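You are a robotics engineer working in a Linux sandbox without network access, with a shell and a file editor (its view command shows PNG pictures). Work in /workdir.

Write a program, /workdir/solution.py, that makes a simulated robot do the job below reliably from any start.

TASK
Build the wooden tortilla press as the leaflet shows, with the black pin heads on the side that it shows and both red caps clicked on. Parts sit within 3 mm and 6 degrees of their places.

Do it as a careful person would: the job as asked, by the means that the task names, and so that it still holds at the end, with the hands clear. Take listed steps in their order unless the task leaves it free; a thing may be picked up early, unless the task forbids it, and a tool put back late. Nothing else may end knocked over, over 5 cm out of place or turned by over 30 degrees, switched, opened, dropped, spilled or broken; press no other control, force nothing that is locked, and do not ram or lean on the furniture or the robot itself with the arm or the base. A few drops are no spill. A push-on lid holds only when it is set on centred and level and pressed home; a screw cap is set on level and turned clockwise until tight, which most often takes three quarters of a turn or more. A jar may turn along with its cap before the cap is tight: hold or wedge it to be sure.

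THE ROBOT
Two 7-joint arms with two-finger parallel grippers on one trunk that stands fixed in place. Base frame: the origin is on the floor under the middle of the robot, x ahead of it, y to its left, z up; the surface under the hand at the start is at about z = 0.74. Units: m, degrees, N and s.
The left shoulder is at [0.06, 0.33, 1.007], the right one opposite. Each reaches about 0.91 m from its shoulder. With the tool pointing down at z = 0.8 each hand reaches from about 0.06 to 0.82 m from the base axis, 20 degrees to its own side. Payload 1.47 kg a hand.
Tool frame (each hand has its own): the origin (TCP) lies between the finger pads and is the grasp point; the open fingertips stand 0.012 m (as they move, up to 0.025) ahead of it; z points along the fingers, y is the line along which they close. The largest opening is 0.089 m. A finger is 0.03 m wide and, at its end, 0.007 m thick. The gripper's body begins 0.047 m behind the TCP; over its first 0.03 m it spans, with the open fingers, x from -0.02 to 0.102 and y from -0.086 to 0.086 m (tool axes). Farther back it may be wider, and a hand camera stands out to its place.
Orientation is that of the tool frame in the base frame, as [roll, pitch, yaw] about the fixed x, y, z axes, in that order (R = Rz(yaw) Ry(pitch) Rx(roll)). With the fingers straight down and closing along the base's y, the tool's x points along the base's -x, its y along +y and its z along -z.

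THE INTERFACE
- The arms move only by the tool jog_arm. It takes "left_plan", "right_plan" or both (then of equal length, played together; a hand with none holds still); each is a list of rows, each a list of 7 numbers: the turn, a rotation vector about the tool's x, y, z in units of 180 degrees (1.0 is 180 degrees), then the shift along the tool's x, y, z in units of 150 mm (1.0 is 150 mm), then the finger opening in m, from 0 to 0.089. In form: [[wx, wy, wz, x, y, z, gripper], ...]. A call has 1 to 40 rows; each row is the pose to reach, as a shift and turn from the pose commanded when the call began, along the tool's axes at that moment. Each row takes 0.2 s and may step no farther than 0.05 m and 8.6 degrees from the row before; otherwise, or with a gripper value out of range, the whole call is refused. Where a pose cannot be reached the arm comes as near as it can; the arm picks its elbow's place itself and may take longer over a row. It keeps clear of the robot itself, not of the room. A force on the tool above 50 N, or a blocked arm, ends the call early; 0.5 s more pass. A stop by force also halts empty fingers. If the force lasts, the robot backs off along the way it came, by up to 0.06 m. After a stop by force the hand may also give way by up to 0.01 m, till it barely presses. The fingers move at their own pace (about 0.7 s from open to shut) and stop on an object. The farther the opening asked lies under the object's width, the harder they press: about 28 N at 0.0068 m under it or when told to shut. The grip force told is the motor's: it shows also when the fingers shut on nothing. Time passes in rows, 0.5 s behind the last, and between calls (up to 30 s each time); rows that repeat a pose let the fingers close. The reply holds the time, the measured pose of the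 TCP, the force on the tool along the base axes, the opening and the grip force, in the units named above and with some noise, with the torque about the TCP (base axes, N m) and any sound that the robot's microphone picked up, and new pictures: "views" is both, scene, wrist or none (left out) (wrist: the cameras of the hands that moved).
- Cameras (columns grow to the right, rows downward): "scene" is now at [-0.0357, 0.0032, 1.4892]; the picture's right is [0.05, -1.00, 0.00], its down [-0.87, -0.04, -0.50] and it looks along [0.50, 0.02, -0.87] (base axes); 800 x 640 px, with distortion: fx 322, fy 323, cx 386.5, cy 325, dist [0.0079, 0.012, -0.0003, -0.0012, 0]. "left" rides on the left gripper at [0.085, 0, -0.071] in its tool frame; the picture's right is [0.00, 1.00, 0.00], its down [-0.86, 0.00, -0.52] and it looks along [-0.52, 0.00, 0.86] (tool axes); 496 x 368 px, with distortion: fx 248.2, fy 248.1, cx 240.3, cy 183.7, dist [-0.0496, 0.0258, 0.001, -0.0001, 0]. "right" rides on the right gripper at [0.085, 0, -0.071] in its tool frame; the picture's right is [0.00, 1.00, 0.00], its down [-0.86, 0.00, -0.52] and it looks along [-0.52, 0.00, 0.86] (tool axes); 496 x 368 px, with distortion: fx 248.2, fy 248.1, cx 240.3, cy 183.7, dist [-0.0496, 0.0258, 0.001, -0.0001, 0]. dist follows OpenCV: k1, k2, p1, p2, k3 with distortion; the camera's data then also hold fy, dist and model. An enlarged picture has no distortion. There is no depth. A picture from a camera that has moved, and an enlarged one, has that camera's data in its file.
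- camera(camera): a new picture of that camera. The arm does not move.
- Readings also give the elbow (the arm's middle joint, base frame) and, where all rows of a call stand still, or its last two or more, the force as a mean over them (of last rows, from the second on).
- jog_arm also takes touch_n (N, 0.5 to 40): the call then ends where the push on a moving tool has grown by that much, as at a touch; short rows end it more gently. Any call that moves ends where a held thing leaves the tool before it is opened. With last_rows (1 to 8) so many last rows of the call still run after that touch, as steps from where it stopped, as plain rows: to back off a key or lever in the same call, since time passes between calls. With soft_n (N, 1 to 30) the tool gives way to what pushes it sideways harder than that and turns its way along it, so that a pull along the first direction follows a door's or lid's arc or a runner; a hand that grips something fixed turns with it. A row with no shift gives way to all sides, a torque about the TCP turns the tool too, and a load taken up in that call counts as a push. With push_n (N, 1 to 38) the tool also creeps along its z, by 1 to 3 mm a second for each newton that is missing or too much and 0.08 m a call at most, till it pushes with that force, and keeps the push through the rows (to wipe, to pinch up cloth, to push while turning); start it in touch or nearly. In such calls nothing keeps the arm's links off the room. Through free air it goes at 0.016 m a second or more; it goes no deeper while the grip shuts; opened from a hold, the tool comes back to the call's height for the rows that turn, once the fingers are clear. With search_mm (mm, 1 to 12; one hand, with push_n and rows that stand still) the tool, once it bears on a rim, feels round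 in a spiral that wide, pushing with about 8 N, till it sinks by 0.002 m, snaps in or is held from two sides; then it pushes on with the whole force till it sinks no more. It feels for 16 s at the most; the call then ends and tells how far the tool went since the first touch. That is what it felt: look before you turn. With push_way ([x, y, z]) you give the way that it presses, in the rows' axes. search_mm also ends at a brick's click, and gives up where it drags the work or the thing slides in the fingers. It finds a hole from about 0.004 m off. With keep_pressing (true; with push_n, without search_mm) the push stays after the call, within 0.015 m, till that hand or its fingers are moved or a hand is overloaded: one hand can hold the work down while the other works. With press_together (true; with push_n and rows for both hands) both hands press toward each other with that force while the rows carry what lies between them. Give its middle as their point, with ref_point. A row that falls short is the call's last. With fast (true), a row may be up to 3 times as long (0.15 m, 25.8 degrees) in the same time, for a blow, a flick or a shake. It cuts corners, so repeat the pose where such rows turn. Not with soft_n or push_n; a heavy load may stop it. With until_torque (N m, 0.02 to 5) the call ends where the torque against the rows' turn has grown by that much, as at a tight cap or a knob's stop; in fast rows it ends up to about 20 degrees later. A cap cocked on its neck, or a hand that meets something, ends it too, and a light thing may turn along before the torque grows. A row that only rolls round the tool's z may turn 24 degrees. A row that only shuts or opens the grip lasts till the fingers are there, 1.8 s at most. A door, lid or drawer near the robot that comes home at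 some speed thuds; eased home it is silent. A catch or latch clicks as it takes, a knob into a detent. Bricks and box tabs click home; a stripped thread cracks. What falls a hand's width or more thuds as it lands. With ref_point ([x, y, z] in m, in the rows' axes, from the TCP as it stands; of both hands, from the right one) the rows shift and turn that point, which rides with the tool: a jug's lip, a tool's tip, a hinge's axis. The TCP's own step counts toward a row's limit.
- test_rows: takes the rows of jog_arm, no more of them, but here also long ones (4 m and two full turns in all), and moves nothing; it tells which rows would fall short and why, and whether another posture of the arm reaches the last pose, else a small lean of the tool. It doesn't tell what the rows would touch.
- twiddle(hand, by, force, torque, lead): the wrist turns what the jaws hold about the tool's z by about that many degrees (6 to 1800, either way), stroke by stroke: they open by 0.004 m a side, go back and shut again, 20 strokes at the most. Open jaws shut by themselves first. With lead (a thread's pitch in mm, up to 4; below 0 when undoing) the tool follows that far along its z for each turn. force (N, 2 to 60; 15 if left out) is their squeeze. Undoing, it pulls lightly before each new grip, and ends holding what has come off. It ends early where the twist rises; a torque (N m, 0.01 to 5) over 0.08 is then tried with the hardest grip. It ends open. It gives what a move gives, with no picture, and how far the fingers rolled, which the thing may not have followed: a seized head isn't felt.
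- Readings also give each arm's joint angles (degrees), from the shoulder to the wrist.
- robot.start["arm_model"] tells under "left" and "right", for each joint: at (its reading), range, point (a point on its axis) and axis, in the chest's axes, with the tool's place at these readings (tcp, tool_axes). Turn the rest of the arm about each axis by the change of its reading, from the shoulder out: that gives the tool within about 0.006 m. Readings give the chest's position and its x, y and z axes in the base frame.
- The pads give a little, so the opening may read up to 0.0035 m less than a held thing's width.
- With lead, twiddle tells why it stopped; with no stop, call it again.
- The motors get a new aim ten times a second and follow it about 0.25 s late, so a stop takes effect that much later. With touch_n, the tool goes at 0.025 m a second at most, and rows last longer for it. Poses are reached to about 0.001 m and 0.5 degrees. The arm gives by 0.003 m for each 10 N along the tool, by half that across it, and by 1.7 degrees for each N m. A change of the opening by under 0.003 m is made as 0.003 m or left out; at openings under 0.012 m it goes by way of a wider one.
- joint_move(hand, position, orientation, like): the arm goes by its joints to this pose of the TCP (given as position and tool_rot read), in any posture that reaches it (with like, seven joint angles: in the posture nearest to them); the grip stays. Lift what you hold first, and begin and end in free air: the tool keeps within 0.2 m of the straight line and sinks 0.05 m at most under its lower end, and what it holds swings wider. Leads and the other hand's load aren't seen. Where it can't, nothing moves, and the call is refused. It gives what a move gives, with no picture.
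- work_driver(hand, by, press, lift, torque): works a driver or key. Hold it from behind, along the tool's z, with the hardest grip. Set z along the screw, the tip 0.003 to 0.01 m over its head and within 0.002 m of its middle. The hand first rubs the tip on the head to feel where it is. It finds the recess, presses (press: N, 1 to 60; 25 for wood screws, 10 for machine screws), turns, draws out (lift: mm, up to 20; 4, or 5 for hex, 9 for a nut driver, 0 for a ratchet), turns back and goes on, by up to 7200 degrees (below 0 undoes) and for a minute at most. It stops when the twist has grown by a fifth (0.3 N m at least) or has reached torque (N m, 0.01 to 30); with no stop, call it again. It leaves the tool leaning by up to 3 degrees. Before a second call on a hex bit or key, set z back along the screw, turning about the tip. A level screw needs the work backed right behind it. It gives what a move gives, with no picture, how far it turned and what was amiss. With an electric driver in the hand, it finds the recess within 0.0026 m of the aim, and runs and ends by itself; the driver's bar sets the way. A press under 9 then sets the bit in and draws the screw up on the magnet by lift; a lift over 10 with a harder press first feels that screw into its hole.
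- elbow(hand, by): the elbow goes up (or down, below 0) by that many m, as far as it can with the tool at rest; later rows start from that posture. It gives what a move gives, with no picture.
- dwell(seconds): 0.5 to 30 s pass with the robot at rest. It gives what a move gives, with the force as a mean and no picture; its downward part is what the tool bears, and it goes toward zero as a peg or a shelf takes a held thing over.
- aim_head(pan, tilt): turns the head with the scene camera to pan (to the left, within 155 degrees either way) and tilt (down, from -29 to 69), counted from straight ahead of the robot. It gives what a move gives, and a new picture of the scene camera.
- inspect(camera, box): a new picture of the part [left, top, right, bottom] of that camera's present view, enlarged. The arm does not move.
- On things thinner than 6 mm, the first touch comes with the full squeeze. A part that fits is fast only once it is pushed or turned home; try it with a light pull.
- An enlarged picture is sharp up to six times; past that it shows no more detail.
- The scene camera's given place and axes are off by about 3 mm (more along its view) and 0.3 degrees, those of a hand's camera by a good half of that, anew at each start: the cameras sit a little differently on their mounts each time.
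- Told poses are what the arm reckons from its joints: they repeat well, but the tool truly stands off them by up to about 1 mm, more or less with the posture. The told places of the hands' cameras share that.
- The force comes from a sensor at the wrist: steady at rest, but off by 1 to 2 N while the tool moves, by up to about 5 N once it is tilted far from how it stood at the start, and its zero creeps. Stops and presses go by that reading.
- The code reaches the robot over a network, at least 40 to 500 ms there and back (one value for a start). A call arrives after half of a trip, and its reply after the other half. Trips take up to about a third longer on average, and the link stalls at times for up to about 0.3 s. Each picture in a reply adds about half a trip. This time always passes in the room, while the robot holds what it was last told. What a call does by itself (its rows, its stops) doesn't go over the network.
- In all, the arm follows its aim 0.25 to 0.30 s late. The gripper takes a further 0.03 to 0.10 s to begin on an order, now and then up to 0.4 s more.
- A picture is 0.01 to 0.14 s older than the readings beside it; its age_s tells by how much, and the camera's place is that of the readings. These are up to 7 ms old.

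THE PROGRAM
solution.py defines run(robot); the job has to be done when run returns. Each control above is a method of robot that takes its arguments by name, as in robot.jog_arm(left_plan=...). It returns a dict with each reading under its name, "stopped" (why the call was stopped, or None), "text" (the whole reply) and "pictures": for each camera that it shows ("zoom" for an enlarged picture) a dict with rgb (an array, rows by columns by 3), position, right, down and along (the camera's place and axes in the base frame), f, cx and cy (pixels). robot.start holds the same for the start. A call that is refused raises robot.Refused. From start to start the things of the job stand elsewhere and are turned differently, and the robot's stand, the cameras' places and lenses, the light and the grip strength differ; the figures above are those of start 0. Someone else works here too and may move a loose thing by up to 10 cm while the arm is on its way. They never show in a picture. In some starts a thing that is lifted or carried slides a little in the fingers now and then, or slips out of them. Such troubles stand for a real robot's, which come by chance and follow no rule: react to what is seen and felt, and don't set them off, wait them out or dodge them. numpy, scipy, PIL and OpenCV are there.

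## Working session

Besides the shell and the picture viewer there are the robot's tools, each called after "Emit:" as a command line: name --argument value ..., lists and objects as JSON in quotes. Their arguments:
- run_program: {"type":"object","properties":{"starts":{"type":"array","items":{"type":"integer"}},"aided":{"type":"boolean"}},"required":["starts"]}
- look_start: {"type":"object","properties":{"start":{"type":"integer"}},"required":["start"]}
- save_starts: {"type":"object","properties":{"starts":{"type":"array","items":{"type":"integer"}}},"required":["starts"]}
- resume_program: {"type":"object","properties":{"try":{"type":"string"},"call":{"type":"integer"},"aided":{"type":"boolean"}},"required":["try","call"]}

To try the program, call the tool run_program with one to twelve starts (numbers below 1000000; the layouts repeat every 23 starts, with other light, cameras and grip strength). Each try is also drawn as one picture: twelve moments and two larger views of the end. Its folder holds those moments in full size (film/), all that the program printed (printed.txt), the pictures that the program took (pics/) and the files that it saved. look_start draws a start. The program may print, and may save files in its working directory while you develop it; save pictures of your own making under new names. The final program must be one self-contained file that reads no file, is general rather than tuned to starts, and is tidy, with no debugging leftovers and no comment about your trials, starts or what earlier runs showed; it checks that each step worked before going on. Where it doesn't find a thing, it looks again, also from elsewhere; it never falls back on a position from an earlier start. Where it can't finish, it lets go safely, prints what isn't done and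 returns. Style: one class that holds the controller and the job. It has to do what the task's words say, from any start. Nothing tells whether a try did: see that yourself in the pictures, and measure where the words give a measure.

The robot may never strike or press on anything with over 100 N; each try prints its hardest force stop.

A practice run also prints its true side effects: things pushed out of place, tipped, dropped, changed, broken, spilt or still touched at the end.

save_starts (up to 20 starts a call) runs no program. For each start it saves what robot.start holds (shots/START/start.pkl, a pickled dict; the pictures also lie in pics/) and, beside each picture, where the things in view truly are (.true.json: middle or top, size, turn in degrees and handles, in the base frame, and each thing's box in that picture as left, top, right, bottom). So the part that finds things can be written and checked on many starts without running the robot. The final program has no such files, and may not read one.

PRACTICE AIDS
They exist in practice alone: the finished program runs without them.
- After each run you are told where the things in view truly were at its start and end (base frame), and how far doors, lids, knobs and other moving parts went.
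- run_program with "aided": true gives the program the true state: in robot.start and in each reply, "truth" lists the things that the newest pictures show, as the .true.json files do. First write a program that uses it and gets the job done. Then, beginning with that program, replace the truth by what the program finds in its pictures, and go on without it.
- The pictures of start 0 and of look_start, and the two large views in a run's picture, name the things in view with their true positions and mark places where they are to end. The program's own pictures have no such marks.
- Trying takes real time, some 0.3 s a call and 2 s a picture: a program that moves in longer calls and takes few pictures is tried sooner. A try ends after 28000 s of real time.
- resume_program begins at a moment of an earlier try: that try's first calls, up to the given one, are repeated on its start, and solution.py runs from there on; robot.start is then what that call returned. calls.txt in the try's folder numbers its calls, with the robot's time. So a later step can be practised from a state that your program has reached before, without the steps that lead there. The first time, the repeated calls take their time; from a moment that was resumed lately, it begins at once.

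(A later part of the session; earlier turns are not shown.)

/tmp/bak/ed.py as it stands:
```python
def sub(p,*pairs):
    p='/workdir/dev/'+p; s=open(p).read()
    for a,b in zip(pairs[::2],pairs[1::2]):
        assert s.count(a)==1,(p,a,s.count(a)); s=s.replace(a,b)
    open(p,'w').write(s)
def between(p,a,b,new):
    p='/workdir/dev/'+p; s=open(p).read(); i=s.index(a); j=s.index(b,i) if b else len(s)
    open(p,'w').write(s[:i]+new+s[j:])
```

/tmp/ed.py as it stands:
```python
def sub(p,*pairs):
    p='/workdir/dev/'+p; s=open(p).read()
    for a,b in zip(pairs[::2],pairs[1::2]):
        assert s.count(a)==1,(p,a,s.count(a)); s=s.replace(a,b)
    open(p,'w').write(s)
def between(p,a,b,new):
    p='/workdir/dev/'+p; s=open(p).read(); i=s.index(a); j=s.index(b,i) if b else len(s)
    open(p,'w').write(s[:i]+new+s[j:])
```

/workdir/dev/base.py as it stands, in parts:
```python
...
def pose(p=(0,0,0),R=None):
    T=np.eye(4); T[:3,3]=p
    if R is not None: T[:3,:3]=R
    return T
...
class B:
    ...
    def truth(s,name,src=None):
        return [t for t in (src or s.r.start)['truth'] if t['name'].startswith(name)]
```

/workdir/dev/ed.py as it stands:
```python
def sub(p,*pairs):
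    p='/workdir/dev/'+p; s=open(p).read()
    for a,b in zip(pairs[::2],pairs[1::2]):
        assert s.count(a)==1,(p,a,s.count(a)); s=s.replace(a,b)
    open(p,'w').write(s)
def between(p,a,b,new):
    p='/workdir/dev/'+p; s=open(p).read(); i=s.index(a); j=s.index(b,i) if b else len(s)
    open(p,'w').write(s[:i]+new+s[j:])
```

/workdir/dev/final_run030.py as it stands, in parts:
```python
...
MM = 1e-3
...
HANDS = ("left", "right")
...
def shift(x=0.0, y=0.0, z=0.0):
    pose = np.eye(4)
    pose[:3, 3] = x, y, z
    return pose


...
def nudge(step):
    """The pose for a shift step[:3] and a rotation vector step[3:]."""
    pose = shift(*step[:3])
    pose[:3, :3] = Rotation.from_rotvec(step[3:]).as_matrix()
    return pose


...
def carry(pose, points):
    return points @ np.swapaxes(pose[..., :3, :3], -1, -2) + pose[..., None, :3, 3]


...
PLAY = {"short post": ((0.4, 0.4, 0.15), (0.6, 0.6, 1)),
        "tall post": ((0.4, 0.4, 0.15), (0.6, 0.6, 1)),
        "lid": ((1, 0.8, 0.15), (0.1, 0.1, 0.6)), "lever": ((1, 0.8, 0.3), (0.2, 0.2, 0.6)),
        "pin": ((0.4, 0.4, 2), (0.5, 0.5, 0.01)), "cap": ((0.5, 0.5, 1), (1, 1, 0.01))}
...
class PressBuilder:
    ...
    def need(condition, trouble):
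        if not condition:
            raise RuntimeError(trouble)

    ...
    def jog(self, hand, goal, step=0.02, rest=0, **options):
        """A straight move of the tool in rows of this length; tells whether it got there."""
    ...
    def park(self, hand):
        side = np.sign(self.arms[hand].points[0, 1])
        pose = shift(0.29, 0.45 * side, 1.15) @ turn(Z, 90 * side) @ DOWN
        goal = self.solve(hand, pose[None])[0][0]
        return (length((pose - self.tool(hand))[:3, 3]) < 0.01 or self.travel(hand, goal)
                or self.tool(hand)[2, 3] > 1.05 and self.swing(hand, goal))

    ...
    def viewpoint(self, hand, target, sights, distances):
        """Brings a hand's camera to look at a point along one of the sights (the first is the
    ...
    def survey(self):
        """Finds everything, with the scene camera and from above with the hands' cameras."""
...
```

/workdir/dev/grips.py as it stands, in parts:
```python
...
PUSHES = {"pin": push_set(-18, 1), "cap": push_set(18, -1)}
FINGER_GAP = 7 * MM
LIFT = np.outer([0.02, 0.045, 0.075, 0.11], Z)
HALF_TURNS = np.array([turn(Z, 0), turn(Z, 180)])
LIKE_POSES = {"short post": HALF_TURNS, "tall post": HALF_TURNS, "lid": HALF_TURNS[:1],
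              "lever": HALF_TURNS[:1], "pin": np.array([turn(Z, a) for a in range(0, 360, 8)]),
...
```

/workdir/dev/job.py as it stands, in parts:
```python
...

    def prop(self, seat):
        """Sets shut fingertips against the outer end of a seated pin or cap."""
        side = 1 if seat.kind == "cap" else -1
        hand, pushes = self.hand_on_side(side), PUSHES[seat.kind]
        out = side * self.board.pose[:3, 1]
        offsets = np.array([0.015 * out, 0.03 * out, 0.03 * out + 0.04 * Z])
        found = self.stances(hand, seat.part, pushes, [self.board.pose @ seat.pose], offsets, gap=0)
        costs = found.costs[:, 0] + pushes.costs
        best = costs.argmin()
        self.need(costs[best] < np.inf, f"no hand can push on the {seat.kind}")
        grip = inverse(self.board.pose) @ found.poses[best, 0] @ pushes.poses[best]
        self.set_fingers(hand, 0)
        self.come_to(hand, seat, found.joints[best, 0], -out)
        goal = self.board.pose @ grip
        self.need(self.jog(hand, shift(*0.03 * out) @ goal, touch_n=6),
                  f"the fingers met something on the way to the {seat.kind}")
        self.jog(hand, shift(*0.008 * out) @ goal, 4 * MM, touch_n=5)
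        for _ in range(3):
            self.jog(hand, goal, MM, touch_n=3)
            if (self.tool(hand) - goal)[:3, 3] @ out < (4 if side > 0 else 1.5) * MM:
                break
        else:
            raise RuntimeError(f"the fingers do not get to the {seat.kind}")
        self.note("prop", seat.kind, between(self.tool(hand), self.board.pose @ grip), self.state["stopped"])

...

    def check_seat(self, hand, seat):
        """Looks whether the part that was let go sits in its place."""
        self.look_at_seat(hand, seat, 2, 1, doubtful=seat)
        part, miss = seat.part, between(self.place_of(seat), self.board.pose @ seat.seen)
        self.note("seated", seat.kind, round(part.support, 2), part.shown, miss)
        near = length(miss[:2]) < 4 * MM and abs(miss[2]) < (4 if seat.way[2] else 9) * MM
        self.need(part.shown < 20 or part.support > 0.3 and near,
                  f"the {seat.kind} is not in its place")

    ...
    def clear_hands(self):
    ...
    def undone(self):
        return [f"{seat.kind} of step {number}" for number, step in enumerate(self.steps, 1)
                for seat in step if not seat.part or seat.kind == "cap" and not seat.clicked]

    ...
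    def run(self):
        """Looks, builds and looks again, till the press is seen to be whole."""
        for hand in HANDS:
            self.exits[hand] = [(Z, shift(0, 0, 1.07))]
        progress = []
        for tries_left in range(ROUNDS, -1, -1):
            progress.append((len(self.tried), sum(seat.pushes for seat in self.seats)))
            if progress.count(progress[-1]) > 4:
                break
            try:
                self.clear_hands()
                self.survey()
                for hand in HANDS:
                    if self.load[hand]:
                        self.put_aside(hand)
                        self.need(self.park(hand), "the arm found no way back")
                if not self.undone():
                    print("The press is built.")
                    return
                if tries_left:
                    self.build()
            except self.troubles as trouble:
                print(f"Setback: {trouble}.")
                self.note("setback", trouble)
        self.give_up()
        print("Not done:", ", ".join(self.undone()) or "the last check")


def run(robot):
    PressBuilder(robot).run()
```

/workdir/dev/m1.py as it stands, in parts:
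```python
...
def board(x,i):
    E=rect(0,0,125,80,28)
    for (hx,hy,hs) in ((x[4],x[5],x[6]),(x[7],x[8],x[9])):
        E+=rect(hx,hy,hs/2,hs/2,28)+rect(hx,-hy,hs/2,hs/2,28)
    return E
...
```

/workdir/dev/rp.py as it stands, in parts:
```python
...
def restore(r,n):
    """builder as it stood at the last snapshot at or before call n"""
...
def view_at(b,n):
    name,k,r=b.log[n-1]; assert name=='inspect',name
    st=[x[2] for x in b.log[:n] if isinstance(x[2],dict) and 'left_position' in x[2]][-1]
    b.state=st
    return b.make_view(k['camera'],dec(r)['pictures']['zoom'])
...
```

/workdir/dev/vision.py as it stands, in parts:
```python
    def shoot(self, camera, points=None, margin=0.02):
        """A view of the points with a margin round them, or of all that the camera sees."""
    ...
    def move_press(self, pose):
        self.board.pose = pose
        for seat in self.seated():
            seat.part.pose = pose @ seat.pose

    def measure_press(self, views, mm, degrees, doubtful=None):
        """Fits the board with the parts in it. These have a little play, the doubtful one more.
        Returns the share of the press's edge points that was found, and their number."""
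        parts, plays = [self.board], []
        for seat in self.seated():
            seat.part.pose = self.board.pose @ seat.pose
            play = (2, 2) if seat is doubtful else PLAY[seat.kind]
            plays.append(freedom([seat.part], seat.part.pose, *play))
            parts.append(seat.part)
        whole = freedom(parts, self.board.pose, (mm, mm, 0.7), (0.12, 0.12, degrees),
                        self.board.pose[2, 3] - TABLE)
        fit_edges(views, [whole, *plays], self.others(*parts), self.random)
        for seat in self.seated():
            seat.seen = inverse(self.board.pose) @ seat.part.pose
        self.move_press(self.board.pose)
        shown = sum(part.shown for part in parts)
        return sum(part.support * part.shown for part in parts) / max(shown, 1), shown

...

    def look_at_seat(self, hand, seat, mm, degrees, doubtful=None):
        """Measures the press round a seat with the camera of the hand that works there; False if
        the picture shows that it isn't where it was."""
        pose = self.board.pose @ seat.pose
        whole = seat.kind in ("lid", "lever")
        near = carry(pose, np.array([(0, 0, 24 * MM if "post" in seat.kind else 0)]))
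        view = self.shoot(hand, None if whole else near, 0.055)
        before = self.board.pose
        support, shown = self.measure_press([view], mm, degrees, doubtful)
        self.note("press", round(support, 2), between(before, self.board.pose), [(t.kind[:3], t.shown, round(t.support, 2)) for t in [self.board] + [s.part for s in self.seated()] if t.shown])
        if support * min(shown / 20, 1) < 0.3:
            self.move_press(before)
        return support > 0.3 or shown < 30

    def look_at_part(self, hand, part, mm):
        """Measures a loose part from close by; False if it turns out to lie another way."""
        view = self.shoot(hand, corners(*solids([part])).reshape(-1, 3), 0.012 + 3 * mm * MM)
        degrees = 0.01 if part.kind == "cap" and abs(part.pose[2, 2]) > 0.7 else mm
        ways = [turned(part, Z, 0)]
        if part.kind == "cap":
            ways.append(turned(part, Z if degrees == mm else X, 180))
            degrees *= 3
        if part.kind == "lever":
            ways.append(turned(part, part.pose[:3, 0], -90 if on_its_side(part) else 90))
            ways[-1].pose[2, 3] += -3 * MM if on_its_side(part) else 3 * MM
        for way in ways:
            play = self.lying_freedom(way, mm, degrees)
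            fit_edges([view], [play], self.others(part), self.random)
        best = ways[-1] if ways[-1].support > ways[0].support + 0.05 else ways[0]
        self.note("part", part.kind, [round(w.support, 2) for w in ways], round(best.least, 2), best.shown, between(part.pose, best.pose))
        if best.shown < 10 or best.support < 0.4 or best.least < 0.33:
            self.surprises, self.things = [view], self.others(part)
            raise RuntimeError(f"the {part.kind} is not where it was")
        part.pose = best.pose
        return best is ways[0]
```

View /tmp/x1.jpg

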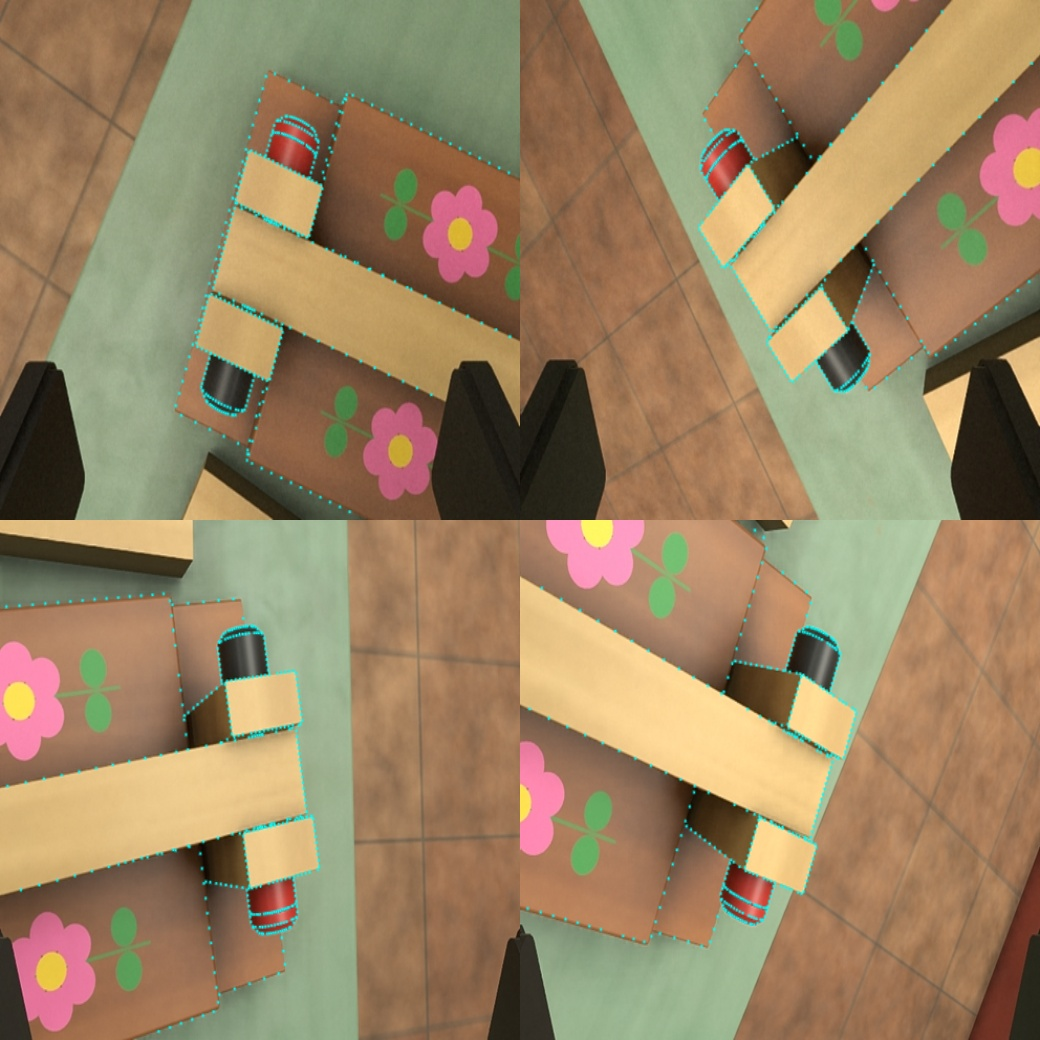

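```bash
cd /workdir/dev; export OMP_NUM_THREADS=1 OPENBLAS_NUM_THREADS=1; cat > /tmp/e.py <<'E'
from ed import *
sub('vision.py',
'''    def measure_press(self, views, mm, degrees, doubtful=None):
        """Fits the board with the parts in it. These have a little play, the doubtful one more.''',
'''    def measure_press(self, views, mm, degrees, doubtful=()):
        """Fits the board with the parts in it. These have a little play, the doubtful ones more.''',
'''play = (2, 2) if seat is doubtful else PLAY[seat.kind]''',
'''play = (2, 2) if any(seat is s for s in doubtful) else PLAY[seat.kind]''',
'''    def look_at_seat(self, hand, seat, mm, degrees, doubtful=None):''',
'''    def look_at_seat(self, hand, seat, mm, degrees, doubtful=()):''',
'''    def look_at_part(self, hand, part, mm):''',
'''    def off_centre(self, cap):
        """Looks down on a cap and its pin: how far they stand from the middle, toward the cap."""
        pin = cap.guides[0]
        middle = carry(self.board.pose, pin.joint[None])
        sights = [a * self.board.pose[:3, 0] - Z for a in (0, 0.25, -0.25, 0.5, -0.5, 0.8, -0.8)]
        hands = HANDS if middle[0, 1] > 0 else HANDS[::-1]
        hand = next((h for h in hands if self.viewpoint(h, middle[0], sights, (0.22, 0.28))), None)
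        self.need(hand, "no hand gets a view of the pin")
        self.measure_press([self.shoot(hand, middle, 0.11)], 3, 1, doubtful=self.seats)
        self.note("press", "centre", [(t.shown, round(t.support, 2)) for t in (self.board, pin.part, cap.part)], [round((s.seen - s.pose)[1, 3] * 1e3, 1) for s in (pin, cap)])
        self.need(self.park(hand), "the arm found no way back")
        self.need(min(t.support for t in (self.board, pin.part, cap.part)) > 0.3,
                  "the pin and its cap are not seen in their places")
        return np.mean([(seat.seen - seat.pose)[1, 3] for seat in (pin, cap)])

    def look_at_part(self, hand, part, mm):''')
sub('job.py',
'''    def prop(self, seat):
        """Sets shut fingertips against the outer end of a seated pin or cap."""''',
'''    def prop(self, seat, deeper=0.0):
        """Sets shut fingertips where the outer end of a seated pin or cap belongs, or deeper."""''',
'''        goal = self.board.pose @ grip
        self.need(self.jog(hand, shift(*0.03 * out)''',
'''        goal = shift(*-deeper * out) @ self.board.pose @ grip
        self.need(self.jog(hand, shift(*0.03 * out)''',
'''doubtful=seat)''','''doubtful=[seat])''',
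'''    def check_seat(self, hand, seat):''',
'''    def centre(self, cap):
        """Nudges a capped pin to the middle, as pressing the cap on can leave its posts leaning."""
        ends, depths = {1: cap, -1: cap.guides[0]}, {1: 0.0, -1: 0.0}
        miss, nudges = self.off_centre(cap), 0
        while abs(miss) > 1.2 * MM:
            self.need(nudges < 4, "the pin does not stay in the middle")
            side = 1 if miss > 0 else -1
            self.prop(ends[side], np.clip(depths[side], -2.5 * MM, 2.5 * MM))
            self.clear_hands()
            miss, nudges = self.off_centre(cap), nudges + 1
            depths[side] += side * miss

    def check_seat(self, hand, seat):''',
'''                if not self.undone():
                    print("The press is built.")''',
'''                if not self.undone():
                    for seat in self.seats:
                        if seat.kind == "cap":
                            self.centre(seat)
                    print("The press is built.")''',
'''or "the last check")''','''or "the last check of the pins")''')
E
PYTHONPATH=. python /tmp/e.py; cat > x2.py <<'E'
exec(open('/workdir/dev/rp.py').read())
R=sys.argv[1]
for n in map(int,sys.argv[2:]):
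    out=[]
    for k in range(4):
        b=restore(R,n-1); v=view_at(b,n); b.random=np.random.default_rng(k)
        b.move_press(b.board.pose@nudge(b.random.standard_normal(6)*[.002,.002,0,0,0,.008]))
        b.measure_press([v],3,1,b.seats)
        cap=max([s for s in b.seats if s.kind=='cap'],key=lambda s:s.part.shown); pin=cap.guides[0]
        out.append([round((s.seen-s.pose)[1,3]*1e3,1) for s in (pin,cap)])
    print(n,pin.joint,np.array(out).ravel(),[(t.shown,round(float(t.support),2)) for t in (b.board,pin.part,cap.part)])
E
python x2.py 032_start151 14 16 20 22 26 28 32 34
cat > /tmp/code.py <<'E'
b.run()
truth()
E
./mkend 151 0.701 0.128 188 /tmp/code.py
```

```text
14 [0.1  0.   0.06] [0.3 1.5 0.2 1.4 0.3 1.4 0.3 1.5] [(32, 0.88), (49, 0.73), (85, 0.78)]
16 [0.1  0.   0.06] [0.2 1.4 0.2 1.4 0.3 1.4 0.3 1.5] [(71, 0.63), (47, 0.81), (84, 0.81)]
20 [0.1  0.   0.06] [0.5 0.8 0.5 0.8 0.5 0.8 0.6 0.9] [(32, 0.9), (48, 0.71), (78, 0.78)]
22 [0.1  0.   0.06] [0.4 1.7 0.5 1.5 0.6 1.  0.5 1.1] [(71, 0.69), (47, 0.8), (78, 0.8)]
26 [-0.1    0.     0.084] [-2.8 -1.3 -2.9 -1.3 -2.8 -1.2 -2.6 -1.1] [(35, 0.83), (49, 0.81), (71, 0.81)]
28 [-0.1    0.     0.084] [-2.7 -1.2 -2.8 -1.2 -2.7 -1.2 -2.6 -1.1] [(11, 0.83), (49, 0.85), (71, 0.86)]
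32 [-0.1    0.     0.084] [-2.5 -1.3 -2.5 -1.3 -2.5 -1.2 -2.4 -1.2] [(14, 0.89), (49, 0.86), (71, 0.89)]
34 [-0.1    0.     0.084] [-2.5 -1.3 -2.6 -1.3 -2.4 -1.2 -2.3 -1.1] [(12, 0.91), (50, 0.85), (72, 0.89)]
built
```

```bash
cd /workdir/dev; cat > /tmp/e.py <<'E'
from ed import *
sub('vision.py',
'''        return np.mean([(seat.seen - seat.pose)[1, 3] for seat in (pin, cap)])''',
'''        return (sum((seat.seen - seat.pose)[1, 3] for seat in (pin, cap)) - CAP_GAP) / 2''')
sub('job.py','''{1: 0.0, -1: 0.0}''','''{1: -CAP_GAP, -1: 0.0}''')
sub('grips.py','''FINGER_GAP = 7 * MM
''','''FINGER_GAP = 7 * MM
# With the pin's head against one post, a clicked cap stands so far off the other.
CAP_GAP = 1 * MM
''')
E
PYTHONPATH=. python /tmp/e.py; ./mkend 151 0.701 0.128 188 /tmp/code.py
```

```text
built
```

Emit:
resume_program --try "030_start151" --call 474

```text
start 151: the program ran to its end; ended at 986 s after 37 calls; force stops 0; side effects: none; picture: runs/033_start151/film.png
truly, at the start (base frame, m): press board middle [0.7, 0.123, 0.754], turned 96.0 degrees; short hinge post middle [0.808, 0.533, 0.776], turned -46.0 degrees; short hinge post middle [0.362, 0.325, 0.776], turned -23.0 degrees; tall lever post middle [0.497, 0.288, 0.789], turned 119.0 degrees; tall lever post middle [0.726, 0.441, 0.789], turned -43.0 degrees; painted press lid middle [0.678, -0.106, 0.762], turned -88.0 degrees; press lever middle [0.695, -0.381, 0.752], turned -176.0 degrees; steel pin middle [0.636, 0.428, 0.756], turned 7.0 degrees; steel pin middle [0.576, 0.422, 0.756], turned 7.0 degrees; red end cap middle [0.83, 0.321, 0.749], turned -36.0 degrees; red end cap middle [0.734, 0.366, 0.749], turned 144.0 degrees; leaflet middle [0.385,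 0.016, 0.873], turned 79.0 degrees; pin rest middle [0.606, 0.42, 0.748], turned 97.0 degrees; parts block middle [0.67, 0.27, 0.753], turned 90.0 degrees
truly, at the end (base frame, m): press board middle [0.701, 0.128, 0.754], turned 98.0 degrees; short hinge post middle [0.606, 0.089, 0.78], turned -82.0 degrees; short hinge post middle [0.598, 0.138, 0.78], turned -82.0 degrees; tall lever post middle [0.803, 0.119, 0.793], turned -82.0 degrees; tall lever post middle [0.796, 0.167, 0.793], turned -81.0 degrees; painted press lid middle [0.685, 0.125, 0.79], turned 98.0 degrees; press lever middle [0.687, 0.126, 0.824], turned 99.0 degrees; steel pin middle [0.602, 0.116, 0.799], turned 9.0 degrees; steel pin middle [0.799, 0.146, 0.823], turned -171.0 degrees; red end cap middle [0.807, 0.099, 0.823], turned -171.0 degrees; red end cap middle [0.609, 0.07, 0.799], turned 9.0 degrees
The press is built.
```

```bash
cd /workdir/dev; ./lg 033_start151 0 99 170 | grep -v "^[0-9]* press 0"
```

```text
8 review cap 74 0.69 0.11
16 review cap 89 0.68 0.08
16 survey 5 11s [[1.8 -2.6 -1.9 | -0.1 0 0.2] [0.4 -1.2 0.2 | 0 0 0] [0.5 1.1 0.4 | 0 0 0]]
18 press centre [32:0.86 48:0.71 75:0.7] [0.2 0.8]
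21 press centre [38:0.76 50:0.77 71:0.72] [-2.7 -1.3]
28 prop pin [0 0 0.1 | -0.1 0 0.3] None
35 press centre [38:0.83 46:0.84 86:0.72] [0 1.4]
```

Emit:
save_starts --starts '[145]'

```text
shots/145: start.pkl, pics/000_scene.true.json, pics/000_right.true.json, pics/000_left.true.json
```

```bash
cd /workdir/dev; cat > /tmp/code.py <<'E'
b.survey()
caps = [s for s in b.seats if s.kind == "cap"]
for cap, end in ((caps[1], caps[1].guides[0]), (caps[0], caps[0]), (caps[1], caps[1]), (caps[0], caps[0].guides[0]), (caps[1], caps[1].guides[0])):
    b.note("RACK", end.kind, cap.joint)
    try:
        b.prop(end, 3.5 * MM)
    except RuntimeError as e:
        b.note("rack", e)
    b.clear_hands(); truth()
    b.note("CENTRE")
    b.centre(cap); truth()
b.run()
E
./mkend 145 0.411 0.091 8 /tmp/code.py
```

```text
built
```

Emit:
resume_program --try "029_start145" --call 329 --aided true

```text
start 145: the program ran to its end; ended at 925 s after 146 calls; force stops 0; side effects: none; picture: runs/035_start145/film.png
truly, at the start (base frame, m): press board middle [0.416, 0.094, 0.754], turned -82.0 degrees; short hinge post middle [0.31, -0.198, 0.776], turned 69.0 degrees; short hinge post middle [0.619, -0.272, 0.776], turned -60.0 degrees; tall lever post middle [0.515, -0.304, 0.789], turned -3.0 degrees; tall lever post middle [0.443, -0.121, 0.789], turned -92.0 degrees; painted press lid middle [0.509, 0.373, 0.762], turned -121.0 degrees; press lever middle [0.301, 0.485, 0.752], turned 8.0 degrees; steel pin middle [0.47, -0.202, 0.756], turned 177.0 degrees; steel pin middle [0.53, -0.205, 0.756], turned 177.0 degrees; red end cap middle [0.659, -0.026, 0.749], turned 90.0 degrees; red end cap middle [0.321, -0.336, 0.749], turned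 75.0 degrees; pin rest middle [0.5, -0.199, 0.748], turned -93.0 degrees; parts block middle [0.43, -0.07, 0.753], turned -90.0 degrees; leaflet middle [0.789, 0.014, 0.873], turned -90.0 degrees
truly, at the end (base frame, m): press board middle [0.411, 0.091, 0.754], turned -82.0 degrees; short hinge post middle [0.514, 0.08, 0.78], turned 98.0 degrees; short hinge post middle [0.507, 0.128, 0.78], turned -82.0 degrees; tall lever post middle [0.309, 0.102, 0.793], turned 98.0 degrees; tall lever post middle [0.316, 0.053, 0.793], turned -82.0 degrees; painted press lid middle [0.43, 0.093, 0.79], turned -82.0 degrees; press lever middle [0.425, 0.094, 0.824], turned -82.0 degrees; steel pin middle [0.313, 0.074, 0.823], turned -171.0 degrees; steel pin middle [0.511, 0.101, 0.799], turned -172.0 degrees; red end cap middle [0.307, 0.121, 0.824], turned -172.0 degrees; red end cap middle [0.504, 0.148, 0.799], turned 8.0 degrees
The press is built.
```

```bash
cd /workdir/dev; ./lg 035_start145 0 199 130 | grep -v "^[0-9]* press 0"; python - <<'E'
import numpy as np
for l in open('/workdir/runs/035_start145/truth.txt'):
    n,T=eval(l); b=[t for t in T if 'board' in t['name']][0]; a=np.radians(b['yaw']+180); v=np.array([np.cos(a),np.sin(a)])
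    print(n,b['centre'],b['yaw'],[(t['name'][:4],round(t['centre'][2],3),round(float((np.array(t['centre'][:2])-b['centre'][:2])@v*1e3),1)) for t in T if 'pin' in t['name'] and 'rest' not in t['name'] or 'cap' in t['name']],[t['tilt'] for t in T if 'post' in t['name']])
E
```

```text
4 review cap 115 0.65 0.83
12 review cap 249 0.55 0.9
12 survey 5 14s [[-1.0 4.8 -3.7 | -0.1 0 -0.2] [1.9 1.8 -1.7 | 0 0 0] [-1.3 0.9 0.1 | 0 0 0]]
12 RACK pin [-0.1 0.044 0.084]
20 rack the fingers do not get to the pin
25 CENTRE
27 press centre [38:0.59 48:0.79 71:0.61] [0.3 1.4]
28 RACK cap [0.1 0.044 0.06 ]
34 prop cap [0 0.3 -0.1 | 0.2 0.1 0.2] stop8
39 CENTRE
41 press centre [32:0.85 57:0.71 69:0.68] [-0.7 -1.1]
48 prop pin [0.3 0.6 0.2 | 0.2 0.1 0] None
55 press centre [32:0.85 46:0.71 77:0.68] [0.7 0.5]
56 RACK cap [-0.1 0.044 0.084]
62 prop cap [-1.5 0.2 -0.4 | -0.1 -0.2 0] stop9
67 CENTRE
69 press centre [38:0.61 48:0.81 71:0.66] [-2.2 -1.0]
76 prop pin [0.2 -0.1 0.3 | 0.1 -0.3 0.1] None
83 press centre [38:0.62 46:0.82 76:0.64] [0.5 1.0]
84 RACK pin [0.1 0.044 0.06 ]
92 rack the fingers do not get to the pin
97 CENTRE
99 press centre [32:0.85 46:0.71 78:0.71] [0.7 0.5]
100 RACK pin [-0.1 0.044 0.084]
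108 rack the fingers do not get to the pin
113 CENTRE
115 press centre [38:0.66 48:0.79 69:0.61] [0.3 1.4]
124 review cap 85 0.59 0.64
130 review cap 186 0.51 0.74
130 survey 5 11s [[-1.0 4.8 -3.7 | -0.1 0 -0.2] [1.9 1.8 -1.7 | 0 0 0] [-1.3 0.9 0.1 | 0 0 0]]
132 press centre [32:0.86 46:0.71 77:0.7] [0.6 0.5]
135 press centre [38:0.7 48:0.79 70:0.62] [0.3 1.4]
25 [0.411, 0.091, 0.754] -82.0 [('stee', 0.823, -3.1), ('stee', 0.799, -4.0), ('red ', 0.823, 44.3), ('red ', 0.799, 43.5)] [0, 0, 1, 0]
28 [0.411, 0.091, 0.754] -82.0 [('stee', 0.823, -3.1), ('stee', 0.799, -4.0), ('red ', 0.823, 44.3), ('red ', 0.799, 43.5)] [0, 0, 1, 0]
39 [0.411, 0.091, 0.754] -82.0 [('stee', 0.823, -3.1), ('stee', 0.799, -6.0), ('red ', 0.823, 44.3), ('red ', 0.799, 41.4)] [0, 0, 1, 0]
56 [0.411, 0.091, 0.754] -82.0 [('stee', 0.823, -3.1), ('stee', 0.799, -4.0), ('red ', 0.823, 44.3), ('red ', 0.799, 43.4)] [0, 0, 1, 0]
67 [0.411, 0.091, 0.754] -82.0 [('stee', 0.824, -6.2), ('stee', 0.799, -4.0), ('red ', 0.825, 41.2), ('red ', 0.799, 43.4)] [0, 0, 2, 1]
84 [0.411, 0.091, 0.754] -82.0 [('stee', 0.823, -3.2), ('stee', 0.799, -4.0), ('red ', 0.823, 44.3), ('red ', 0.799, 43.4)] [0, 0, 0, 0]
97 [0.411, 0.091, 0.754] -82.0 [('stee', 0.823, -3.2), ('stee', 0.799, -4.0), ('red ', 0.823, 44.3), ('red ', 0.799, 43.5)] [0, 0, 0, 0]
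100 [0.411, 0.091, 0.754] -82.0 [('stee', 0.823, -3.2), ('stee', 0.799, -4.0), ('red ', 0.823, 44.3), ('red ', 0.799, 43.5)] [0, 0, 0, 0]
113 [0.411, 0.091, 0.754] -82.0 [('stee', 0.823, -3.2), ('stee', 0.799, -4.0), ('red ', 0.824, 44.2), ('red ', 0.799, 43.5)] [0, 0, 1, 0]
116 [0.411, 0.091, 0.754] -82.0 [('stee', 0.823, -3.2), ('stee', 0.799, -4.0), ('red ', 0.824, 44.2), ('red ', 0.799, 43.5)] [0, 0, 1, 0]
```

```bash
cd /workdir/dev; ./mkfinal; cd ..; wc solution.py; grep -n "note(" solution.py | head; awk 'length>100' solution.py | head; grep -n "open(\|imwrite\|pickle\|truth\|\.save" solution.py; diff dev/final_run030.py solution.py
```

```text
built final
  2079  13200 109134 solution.py
422a423,424
> # With the pin's head against one post, a clicked cap stands so far off the other.
> CAP_GAP = 1 * MM
1434,1435c1436,1437
<     def measure_press(self, views, mm, degrees, doubtful=None):
<         """Fits the board with the parts in it. These have a little play, the doubtful one more.
---
>     def measure_press(self, views, mm, degrees, doubtful=()):
>         """Fits the board with the parts in it. These have a little play, the doubtful ones more.
1440c1442
<             play = (2, 2) if seat is doubtful else PLAY[seat.kind]
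---
>             play = (2, 2) if any(seat is s for s in doubtful) else PLAY[seat.kind]
1488c1490
<     def look_at_seat(self, hand, seat, mm, degrees, doubtful=None):
---
>     def look_at_seat(self, hand, seat, mm, degrees, doubtful=()):
1500a1503,1516
>     def off_centre(self, cap):
>         """Looks down on a cap and its pin: how far they stand from the middle, toward the cap."""
>         pin = cap.guides[0]
>         middle = carry(self.board.pose, pin.joint[None])
>         sights = [a * self.board.pose[:3, 0] - Z for a in (0, 0.25, -0.25, 0.5, -0.5, 0.8, -0.8)]
>         hands = HANDS if middle[0, 1] > 0 else HANDS[::-1]
>         hand = next((h for h in hands if self.viewpoint(h, middle[0], sights, (0.22, 0.28))), None)
>         self.need(hand, "no hand gets a view of the pin")
>         self.measure_press([self.shoot(hand, middle, 0.11)], 3, 1, doubtful=self.seats)
>         self.need(self.park(hand), "the arm found no way back")
>         self.need(min(t.support for t in (self.board, pin.part, cap.part)) > 0.3,
>                   "the pin and its cap are not seen in their places")
>         return (sum((seat.seen - seat.pose)[1, 3] for seat in (pin, cap)) - CAP_GAP) / 2
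> 
1894,1895c1910,1911
<     def prop(self, seat):
<         """Sets shut fingertips against the outer end of a seated pin or cap."""
---
>     def prop(self, seat, deeper=0.0):
>         """Sets shut fingertips where the outer end of a seated pin or cap belongs, or deeper."""
1907c1923
<         goal = self.board.pose @ grip
---
>         goal = shift(*-deeper * out) @ self.board.pose @ grip
1953a1970,1981
>     def centre(self, cap):
>         """Nudges a capped pin to the middle, as pressing the cap on can leave its posts leaning."""
>         ends, depths = {1: cap, -1: cap.guides[0]}, {1: -CAP_GAP, -1: 0.0}
>         miss, nudges = self.off_centre(cap), 0
>         while abs(miss) > 1.2 * MM:
>             self.need(nudges < 4, "the pin does not stay in the middle")
>             side = 1 if miss > 0 else -1
>             self.prop(ends[side], np.clip(depths[side], -2.5 * MM, 2.5 * MM))
>             self.clear_hands()
>             miss, nudges = self.off_centre(cap), nudges + 1
>             depths[side] += side * miss
> 
1956c1984
<         self.look_at_seat(hand, seat, 2, 1, doubtful=seat)
---
>         self.look_at_seat(hand, seat, 2, 1, doubtful=[seat])
2036a2065,2067
>                     for seat in self.seats:
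>                         if seat.kind == "cap":
>                             self.centre(seat)
2044c2075
<         print("Not done:", ", ".join(self.undone()) or "the last check")
---
>         print("Not done:", ", ".join(self.undone()) or "the last check of the pins")
```

Emit:
run_program --starts '[153,155,156,157,158,159]'

```text
start 153: the program ran to its end; ended at 780 s after 389 calls; force stops 0; side effects: none; picture: runs/036_start153/film.png
truly, at the start (base frame, m): press board middle [0.519, 0.043, 0.754], turned 77.0 degrees; short hinge post middle [0.667, -0.188, 0.776], turned 2.0 degrees; short hinge post middle [0.526, -0.308, 0.776], turned 73.0 degrees; tall lever post middle [0.734, -0.157, 0.789], turned -151.0 degrees; tall lever post middle [0.732, -0.009, 0.789], turned -141.0 degrees; painted press lid middle [0.601, 0.267, 0.762], turned -98.0 degrees; press lever middle [0.574, 0.429, 0.752], turned -100.0 degrees; steel pin middle [0.523, -0.223, 0.756], turned -179.0 degrees; steel pin middle [0.583, -0.222, 0.756], turned -179.0 degrees; red end cap middle [0.549, -0.366, 0.749], turned -128.0 degrees; red end cap middle [0.446, -0.18, 0.749], turned -77.0 degrees; pin rest middle [0.553, -0.218, 0.748], turned -89.0 degrees; parts block middle [0.58, -0.12, 0.753], turned -90.0 degrees
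truly, at the end (base frame, m): press board middle [0.52, 0.043, 0.754], turned 77.0 degrees; short hinge post middle [0.612, -0.003, 0.78], turned 77.0 degrees; short hinge post middle [0.623, 0.044, 0.78], turned -103.0 degrees; tall lever post middle [0.417, 0.04, 0.793], turned 77.0 degrees; tall lever post middle [0.428, 0.088, 0.793], turned 77.0 degrees; painted press lid middle [0.538, 0.039, 0.79], turned -103.0 degrees; press lever middle [0.534, 0.038, 0.824], turned -103.0 degrees; steel pin middle [0.422, 0.061, 0.823], turned 168.0 degrees; steel pin middle [0.617, 0.018, 0.799], turned 167.0 degrees; red end cap middle [0.433, 0.107, 0.823], turned -13.0 degrees; red end cap middle [0.628, 0.064, 0.799], turned -13.0 degrees
The press is built.

start 155: the program ran to its end; ended at 836 s after 376 calls; force stops 0; side effects: none; picture: runs/036_start155/film.png
truly, at the start (base frame, m): press board middle [0.42, 0.1, 0.754], turned -90.0 degrees; short hinge post middle [0.344, 0.251, 0.776], turned 8.0 degrees; short hinge post middle [0.335, -0.263, 0.776], turned 152.0 degrees; tall lever post middle [0.409, -0.317, 0.789], turned 18.0 degrees; tall lever post middle [0.247, -0.045, 0.789], turned 92.0 degrees; painted press lid middle [0.503, 0.3, 0.762], turned -82.0 degrees; press lever middle [0.49, 0.526, 0.752], turned -121.0 degrees; steel pin middle [0.56, -0.182, 0.756], turned -177.0 degrees; steel pin middle [0.62, -0.179, 0.756], turned -177.0 degrees; red end cap middle [0.448, -0.01, 0.749], turned -71.0 degrees; red end cap middle [0.322, -0.195, 0.749], turned 162.0 degrees; parts block middle [0.43, -0.07, 0.753], turned -90.0 degrees; pin rest middle [0.591, -0.176, 0.748], turned -87.0 degrees; leaflet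 middle [0.756, 0.145, 0.873], turned -83.0 degrees
truly, at the end (base frame, m): press board middle [0.421, 0.094, 0.754], turned -92.0 degrees; short hinge post middle [0.52, 0.067, 0.78], turned -92.0 degrees; short hinge post middle [0.522, 0.115, 0.78], turned 88.0 degrees; tall lever post middle [0.322, 0.122, 0.793], turned -92.0 degrees; tall lever post middle [0.321, 0.073, 0.793], turned 88.0 degrees; painted press lid middle [0.44, 0.093, 0.79], turned -92.0 degrees; press lever middle [0.435, 0.093, 0.824], turned -92.0 degrees; steel pin middle [0.321, 0.094, 0.823], turned 178.0 degrees; steel pin middle [0.521, 0.088, 0.799], turned 178.0 degrees; red end cap middle [0.323, 0.141, 0.823], turned -2.0 degrees; red end cap middle [0.523, 0.135, 0.799], turned -2.0 degrees
Setback: the cap slipped out of the fingers.
The press is built.

start 156: the program ran to its end; ended at 643 s after 372 calls; force stops 0; side effects: none; picture: runs/036_start156/film.png
truly, at the start (base frame, m): press board middle [0.567, -0.005, 0.754], turned -103.0 degrees; short hinge post middle [0.507, -0.458, 0.776], turned -99.0 degrees; short hinge post middle [0.468, -0.256, 0.776], turned -146.0 degrees; tall lever post middle [0.356, -0.218, 0.789], turned 22.0 degrees; tall lever post middle [0.71, -0.187, 0.789], turned -123.0 degrees; painted press lid middle [0.547, 0.229, 0.762], turned 75.0 degrees; press lever middle [0.479, 0.434, 0.752], turned -103.0 degrees; steel pin middle [0.621, -0.323, 0.756], turned -176.0 degrees; steel pin middle [0.681, -0.319, 0.756], turned -176.0 degrees; red end cap middle [0.466, -0.342, 0.749], turned 25.0 degrees; red end cap middle [0.373, 0.009, 0.749], turned 74.0 degrees; pin rest middle [0.652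, -0.317, 0.748], turned -86.0 degrees; parts block middle [0.53, -0.17, 0.753], turned -90.0 degrees
truly, at the end (base frame, m): press board middle [0.569, -0.006, 0.754], turned -103.0 degrees; short hinge post middle [0.672, -0.005, 0.78], turned -103.0 degrees; short hinge post middle [0.66, -0.052, 0.78], turned 77.0 degrees; tall lever post middle [0.466, -0.008, 0.793], turned -103.0 degrees; tall lever post middle [0.477, 0.04, 0.793], turned 77.0 degrees; painted press lid middle [0.586, -0.01, 0.79], turned -103.0 degrees; press lever middle [0.583, -0.01, 0.824], turned -103.0 degrees; steel pin middle [0.471, 0.013, 0.823], turned 167.0 degrees; steel pin middle [0.665, -0.031, 0.799], turned 167.0 degrees; red end cap middle [0.481, 0.059, 0.823], turned 167.0 degrees; red end cap middle [0.675, 0.014, 0.799], turned -13.0 degrees
The press is built.

start 157: the program ran to its end; ended at 975 s after 499 calls; force stops 0; side effects: none; picture: runs/036_start157/film.png
truly, at the start (base frame, m): press board middle [0.717, 0.111, 0.754], turned -79.0 degrees; short hinge post middle [0.858, 0.416, 0.776], turned -66.0 degrees; short hinge post middle [0.758, 0.328, 0.776], turned -24.0 degrees; tall lever post middle [0.714, 0.396, 0.789], turned -172.0 degrees; tall lever post middle [0.672, 0.428, 0.789], turned -21.0 degrees; painted press lid middle [0.644, -0.104, 0.762], turned 97.0 degrees; press lever middle [0.667, -0.387, 0.752], turned -40.0 degrees; steel pin middle [0.613, 0.392, 0.756], turned 0.0 degrees; steel pin middle [0.553, 0.392, 0.756], turned 0.0 degrees; red end cap middle [0.849, 0.326, 0.749], turned 67.0 degrees; red end cap middle [0.748, 0.527, 0.749], turned 162.0 degrees; leaflet middle [0.395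, 0.099, 0.873], turned 85.0 degrees; pin rest middle [0.582, 0.388, 0.748], turned 90.0 degrees; parts block middle [0.67, 0.27, 0.753], turned 90.0 degrees
truly, at the end (base frame, m): press board middle [0.72, 0.112, 0.754], turned -79.0 degrees; short hinge post middle [0.618, 0.117, 0.78], turned -79.0 degrees; short hinge post middle [0.627, 0.069, 0.78], turned 101.0 degrees; tall lever post middle [0.823, 0.106, 0.793], turned 101.0 degrees; tall lever post middle [0.814, 0.154, 0.793], turned -79.0 degrees; painted press lid middle [0.704, 0.108, 0.79], turned 101.0 degrees; press lever middle [0.707, 0.109, 0.824], turned 101.0 degrees; steel pin middle [0.623, 0.097, 0.799], turned 11.0 degrees; steel pin middle [0.819, 0.133, 0.823], turned -169.0 degrees; red end cap middle [0.828, 0.087, 0.823], turned -169.0 degrees; red end cap middle [0.631, 0.05, 0.799], turned 11.0 degrees
Setback: the short post is not where it was.
The press is built.

start 158: the program ran to its end; ended at 1841 s after 431 calls; force stops 0; side effects: none; picture: runs/036_start158/film.png
truly, at the start (base frame, m): press board middle [0.56, -0.045, 0.754], turned -88.0 degrees; short hinge post middle [0.466, -0.164, 0.776], turned -33.0 degrees; short hinge post middle [0.736, -0.119, 0.776], turned 137.0 degrees; tall lever post middle [0.724, -0.345, 0.789], turned 32.0 degrees; tall lever post middle [0.4, -0.159, 0.789], turned 155.0 degrees; painted press lid middle [0.665, 0.148, 0.762], turned -99.0 degrees; press lever middle [0.457, 0.345, 0.752], turned 4.0 degrees; steel pin middle [0.516, -0.363, 0.756], turned -143.0 degrees; steel pin middle [0.564, -0.327, 0.756], turned -143.0 degrees; red end cap middle [0.588, -0.448, 0.749], turned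 -122.0 degrees; red end cap middle [0.785, -0.084, 0.749], turned -60.0 degrees; pin rest middle [0.537, -0.341, 0.748], turned -54.0 degrees; parts block middle [0.58, -0.22, 0.753], turned -90.0 degrees
truly, at the end (base frame, m): press board middle [0.56, -0.045, 0.754], turned -88.0 degrees; short hinge post middle [0.659, -0.017, 0.78], turned -88.0 degrees; short hinge post middle [0.661, -0.066, 0.78], turned -88.0 degrees; tall lever post middle [0.49, -0.047, 0.814], turned -129.0 degrees; tall lever post middle [0.461, -0.073, 0.793], turned 91.0 degrees; painted press lid middle [0.665, 0.148, 0.762], turned -99.0 degrees; press lever middle [0.457, 0.345, 0.752], turned 4.0 degrees; steel pin middle [0.516, -0.363, 0.756], turned -143.0 degrees; steel pin middle [0.564, -0.327, 0.756], turned -143.0 degrees; red end cap middle [0.588, -0.448, 0.749], turned -122.0 degrees; red end cap middle [0.556, 0.323, 0.749], turned -106.0 degrees
Setback: the tall post is not in its place.
Setback: the tall post slipped out of the fingers.
Setback: the tall post is not where it was.
Setback: no tall post is to be seen.
Setback: no tall post is to be seen.
Setback: the tall post is not where it was.
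Setback: no tall post is to be seen.
Setback: no tall post is to be seen.
Setback: the tall post is not where it was.
Setback: no tall post is to be seen.
Setback: no tall post is to be seen.
Setback: no tall post is to be seen.
Setback: no tall post is to be seen.
Not done: tall post of step 2, lid of step 3, pin of step 4, cap of step 5, lever of step 6, pin of step 7, cap of step 8

start 159: the program ran to its end; ended at 863 s after 462 calls; force stops 0; side effects: none; picture: runs/036_start159/film.png
truly, at the start (base frame, m): press board middle [0.501, 0.079, 0.754], turned -78.0 degrees; short hinge post middle [0.333, -0.091, 0.757], turned -89.0 degrees; short hinge post middle [0.458, -0.133, 0.776], turned -95.0 degrees; tall lever post middle [0.498, -0.332, 0.789], turned 141.0 degrees; tall lever post middle [0.471, -0.19, 0.789], turned -11.0 degrees; painted press lid middle [0.502, 0.309, 0.762], turned 84.0 degrees; press lever middle [0.451, 0.539, 0.752], turned -32.0 degrees; steel pin middle [0.549, -0.166, 0.756], turned 152.0 degrees; steel pin middle [0.601, -0.195, 0.756], turned 152.0 degrees; red end cap middle [0.673, 0.006, 0.749], turned -157.0 degrees; red end cap middle [0.681, -0.124, 0.749], turned -111.0 degrees; parts block middle [0.53, -0.07, 0.753], turned -90.0 degrees; pin rest middle [0.578, -0.177, 0.748], turned -118.0 degrees
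truly, at the end (base frame, m): press board middle [0.498, 0.082, 0.754], turned -78.0 degrees; short hinge post middle [0.601, 0.079, 0.78], turned 102.0 degrees; short hinge post middle [0.59, 0.127, 0.78], turned -78.0 degrees; tall lever post middle [0.396, 0.084, 0.793], turned -78.0 degrees; tall lever post middle [0.406, 0.036, 0.793], turned -78.0 degrees; painted press lid middle [0.515, 0.085, 0.79], turned -78.0 degrees; press lever middle [0.514, 0.085, 0.824], turned -77.0 degrees; steel pin middle [0.403, 0.056, 0.823], turned -168.0 degrees; steel pin middle [0.595, 0.1, 0.799], turned -168.0 degrees; red end cap middle [0.585, 0.146, 0.799], turned -168.0 degrees; red end cap middle [0.393, 0.102, 0.823], turned 12.0 degrees
Setback: the cap is not in its place.
The press is built.
```

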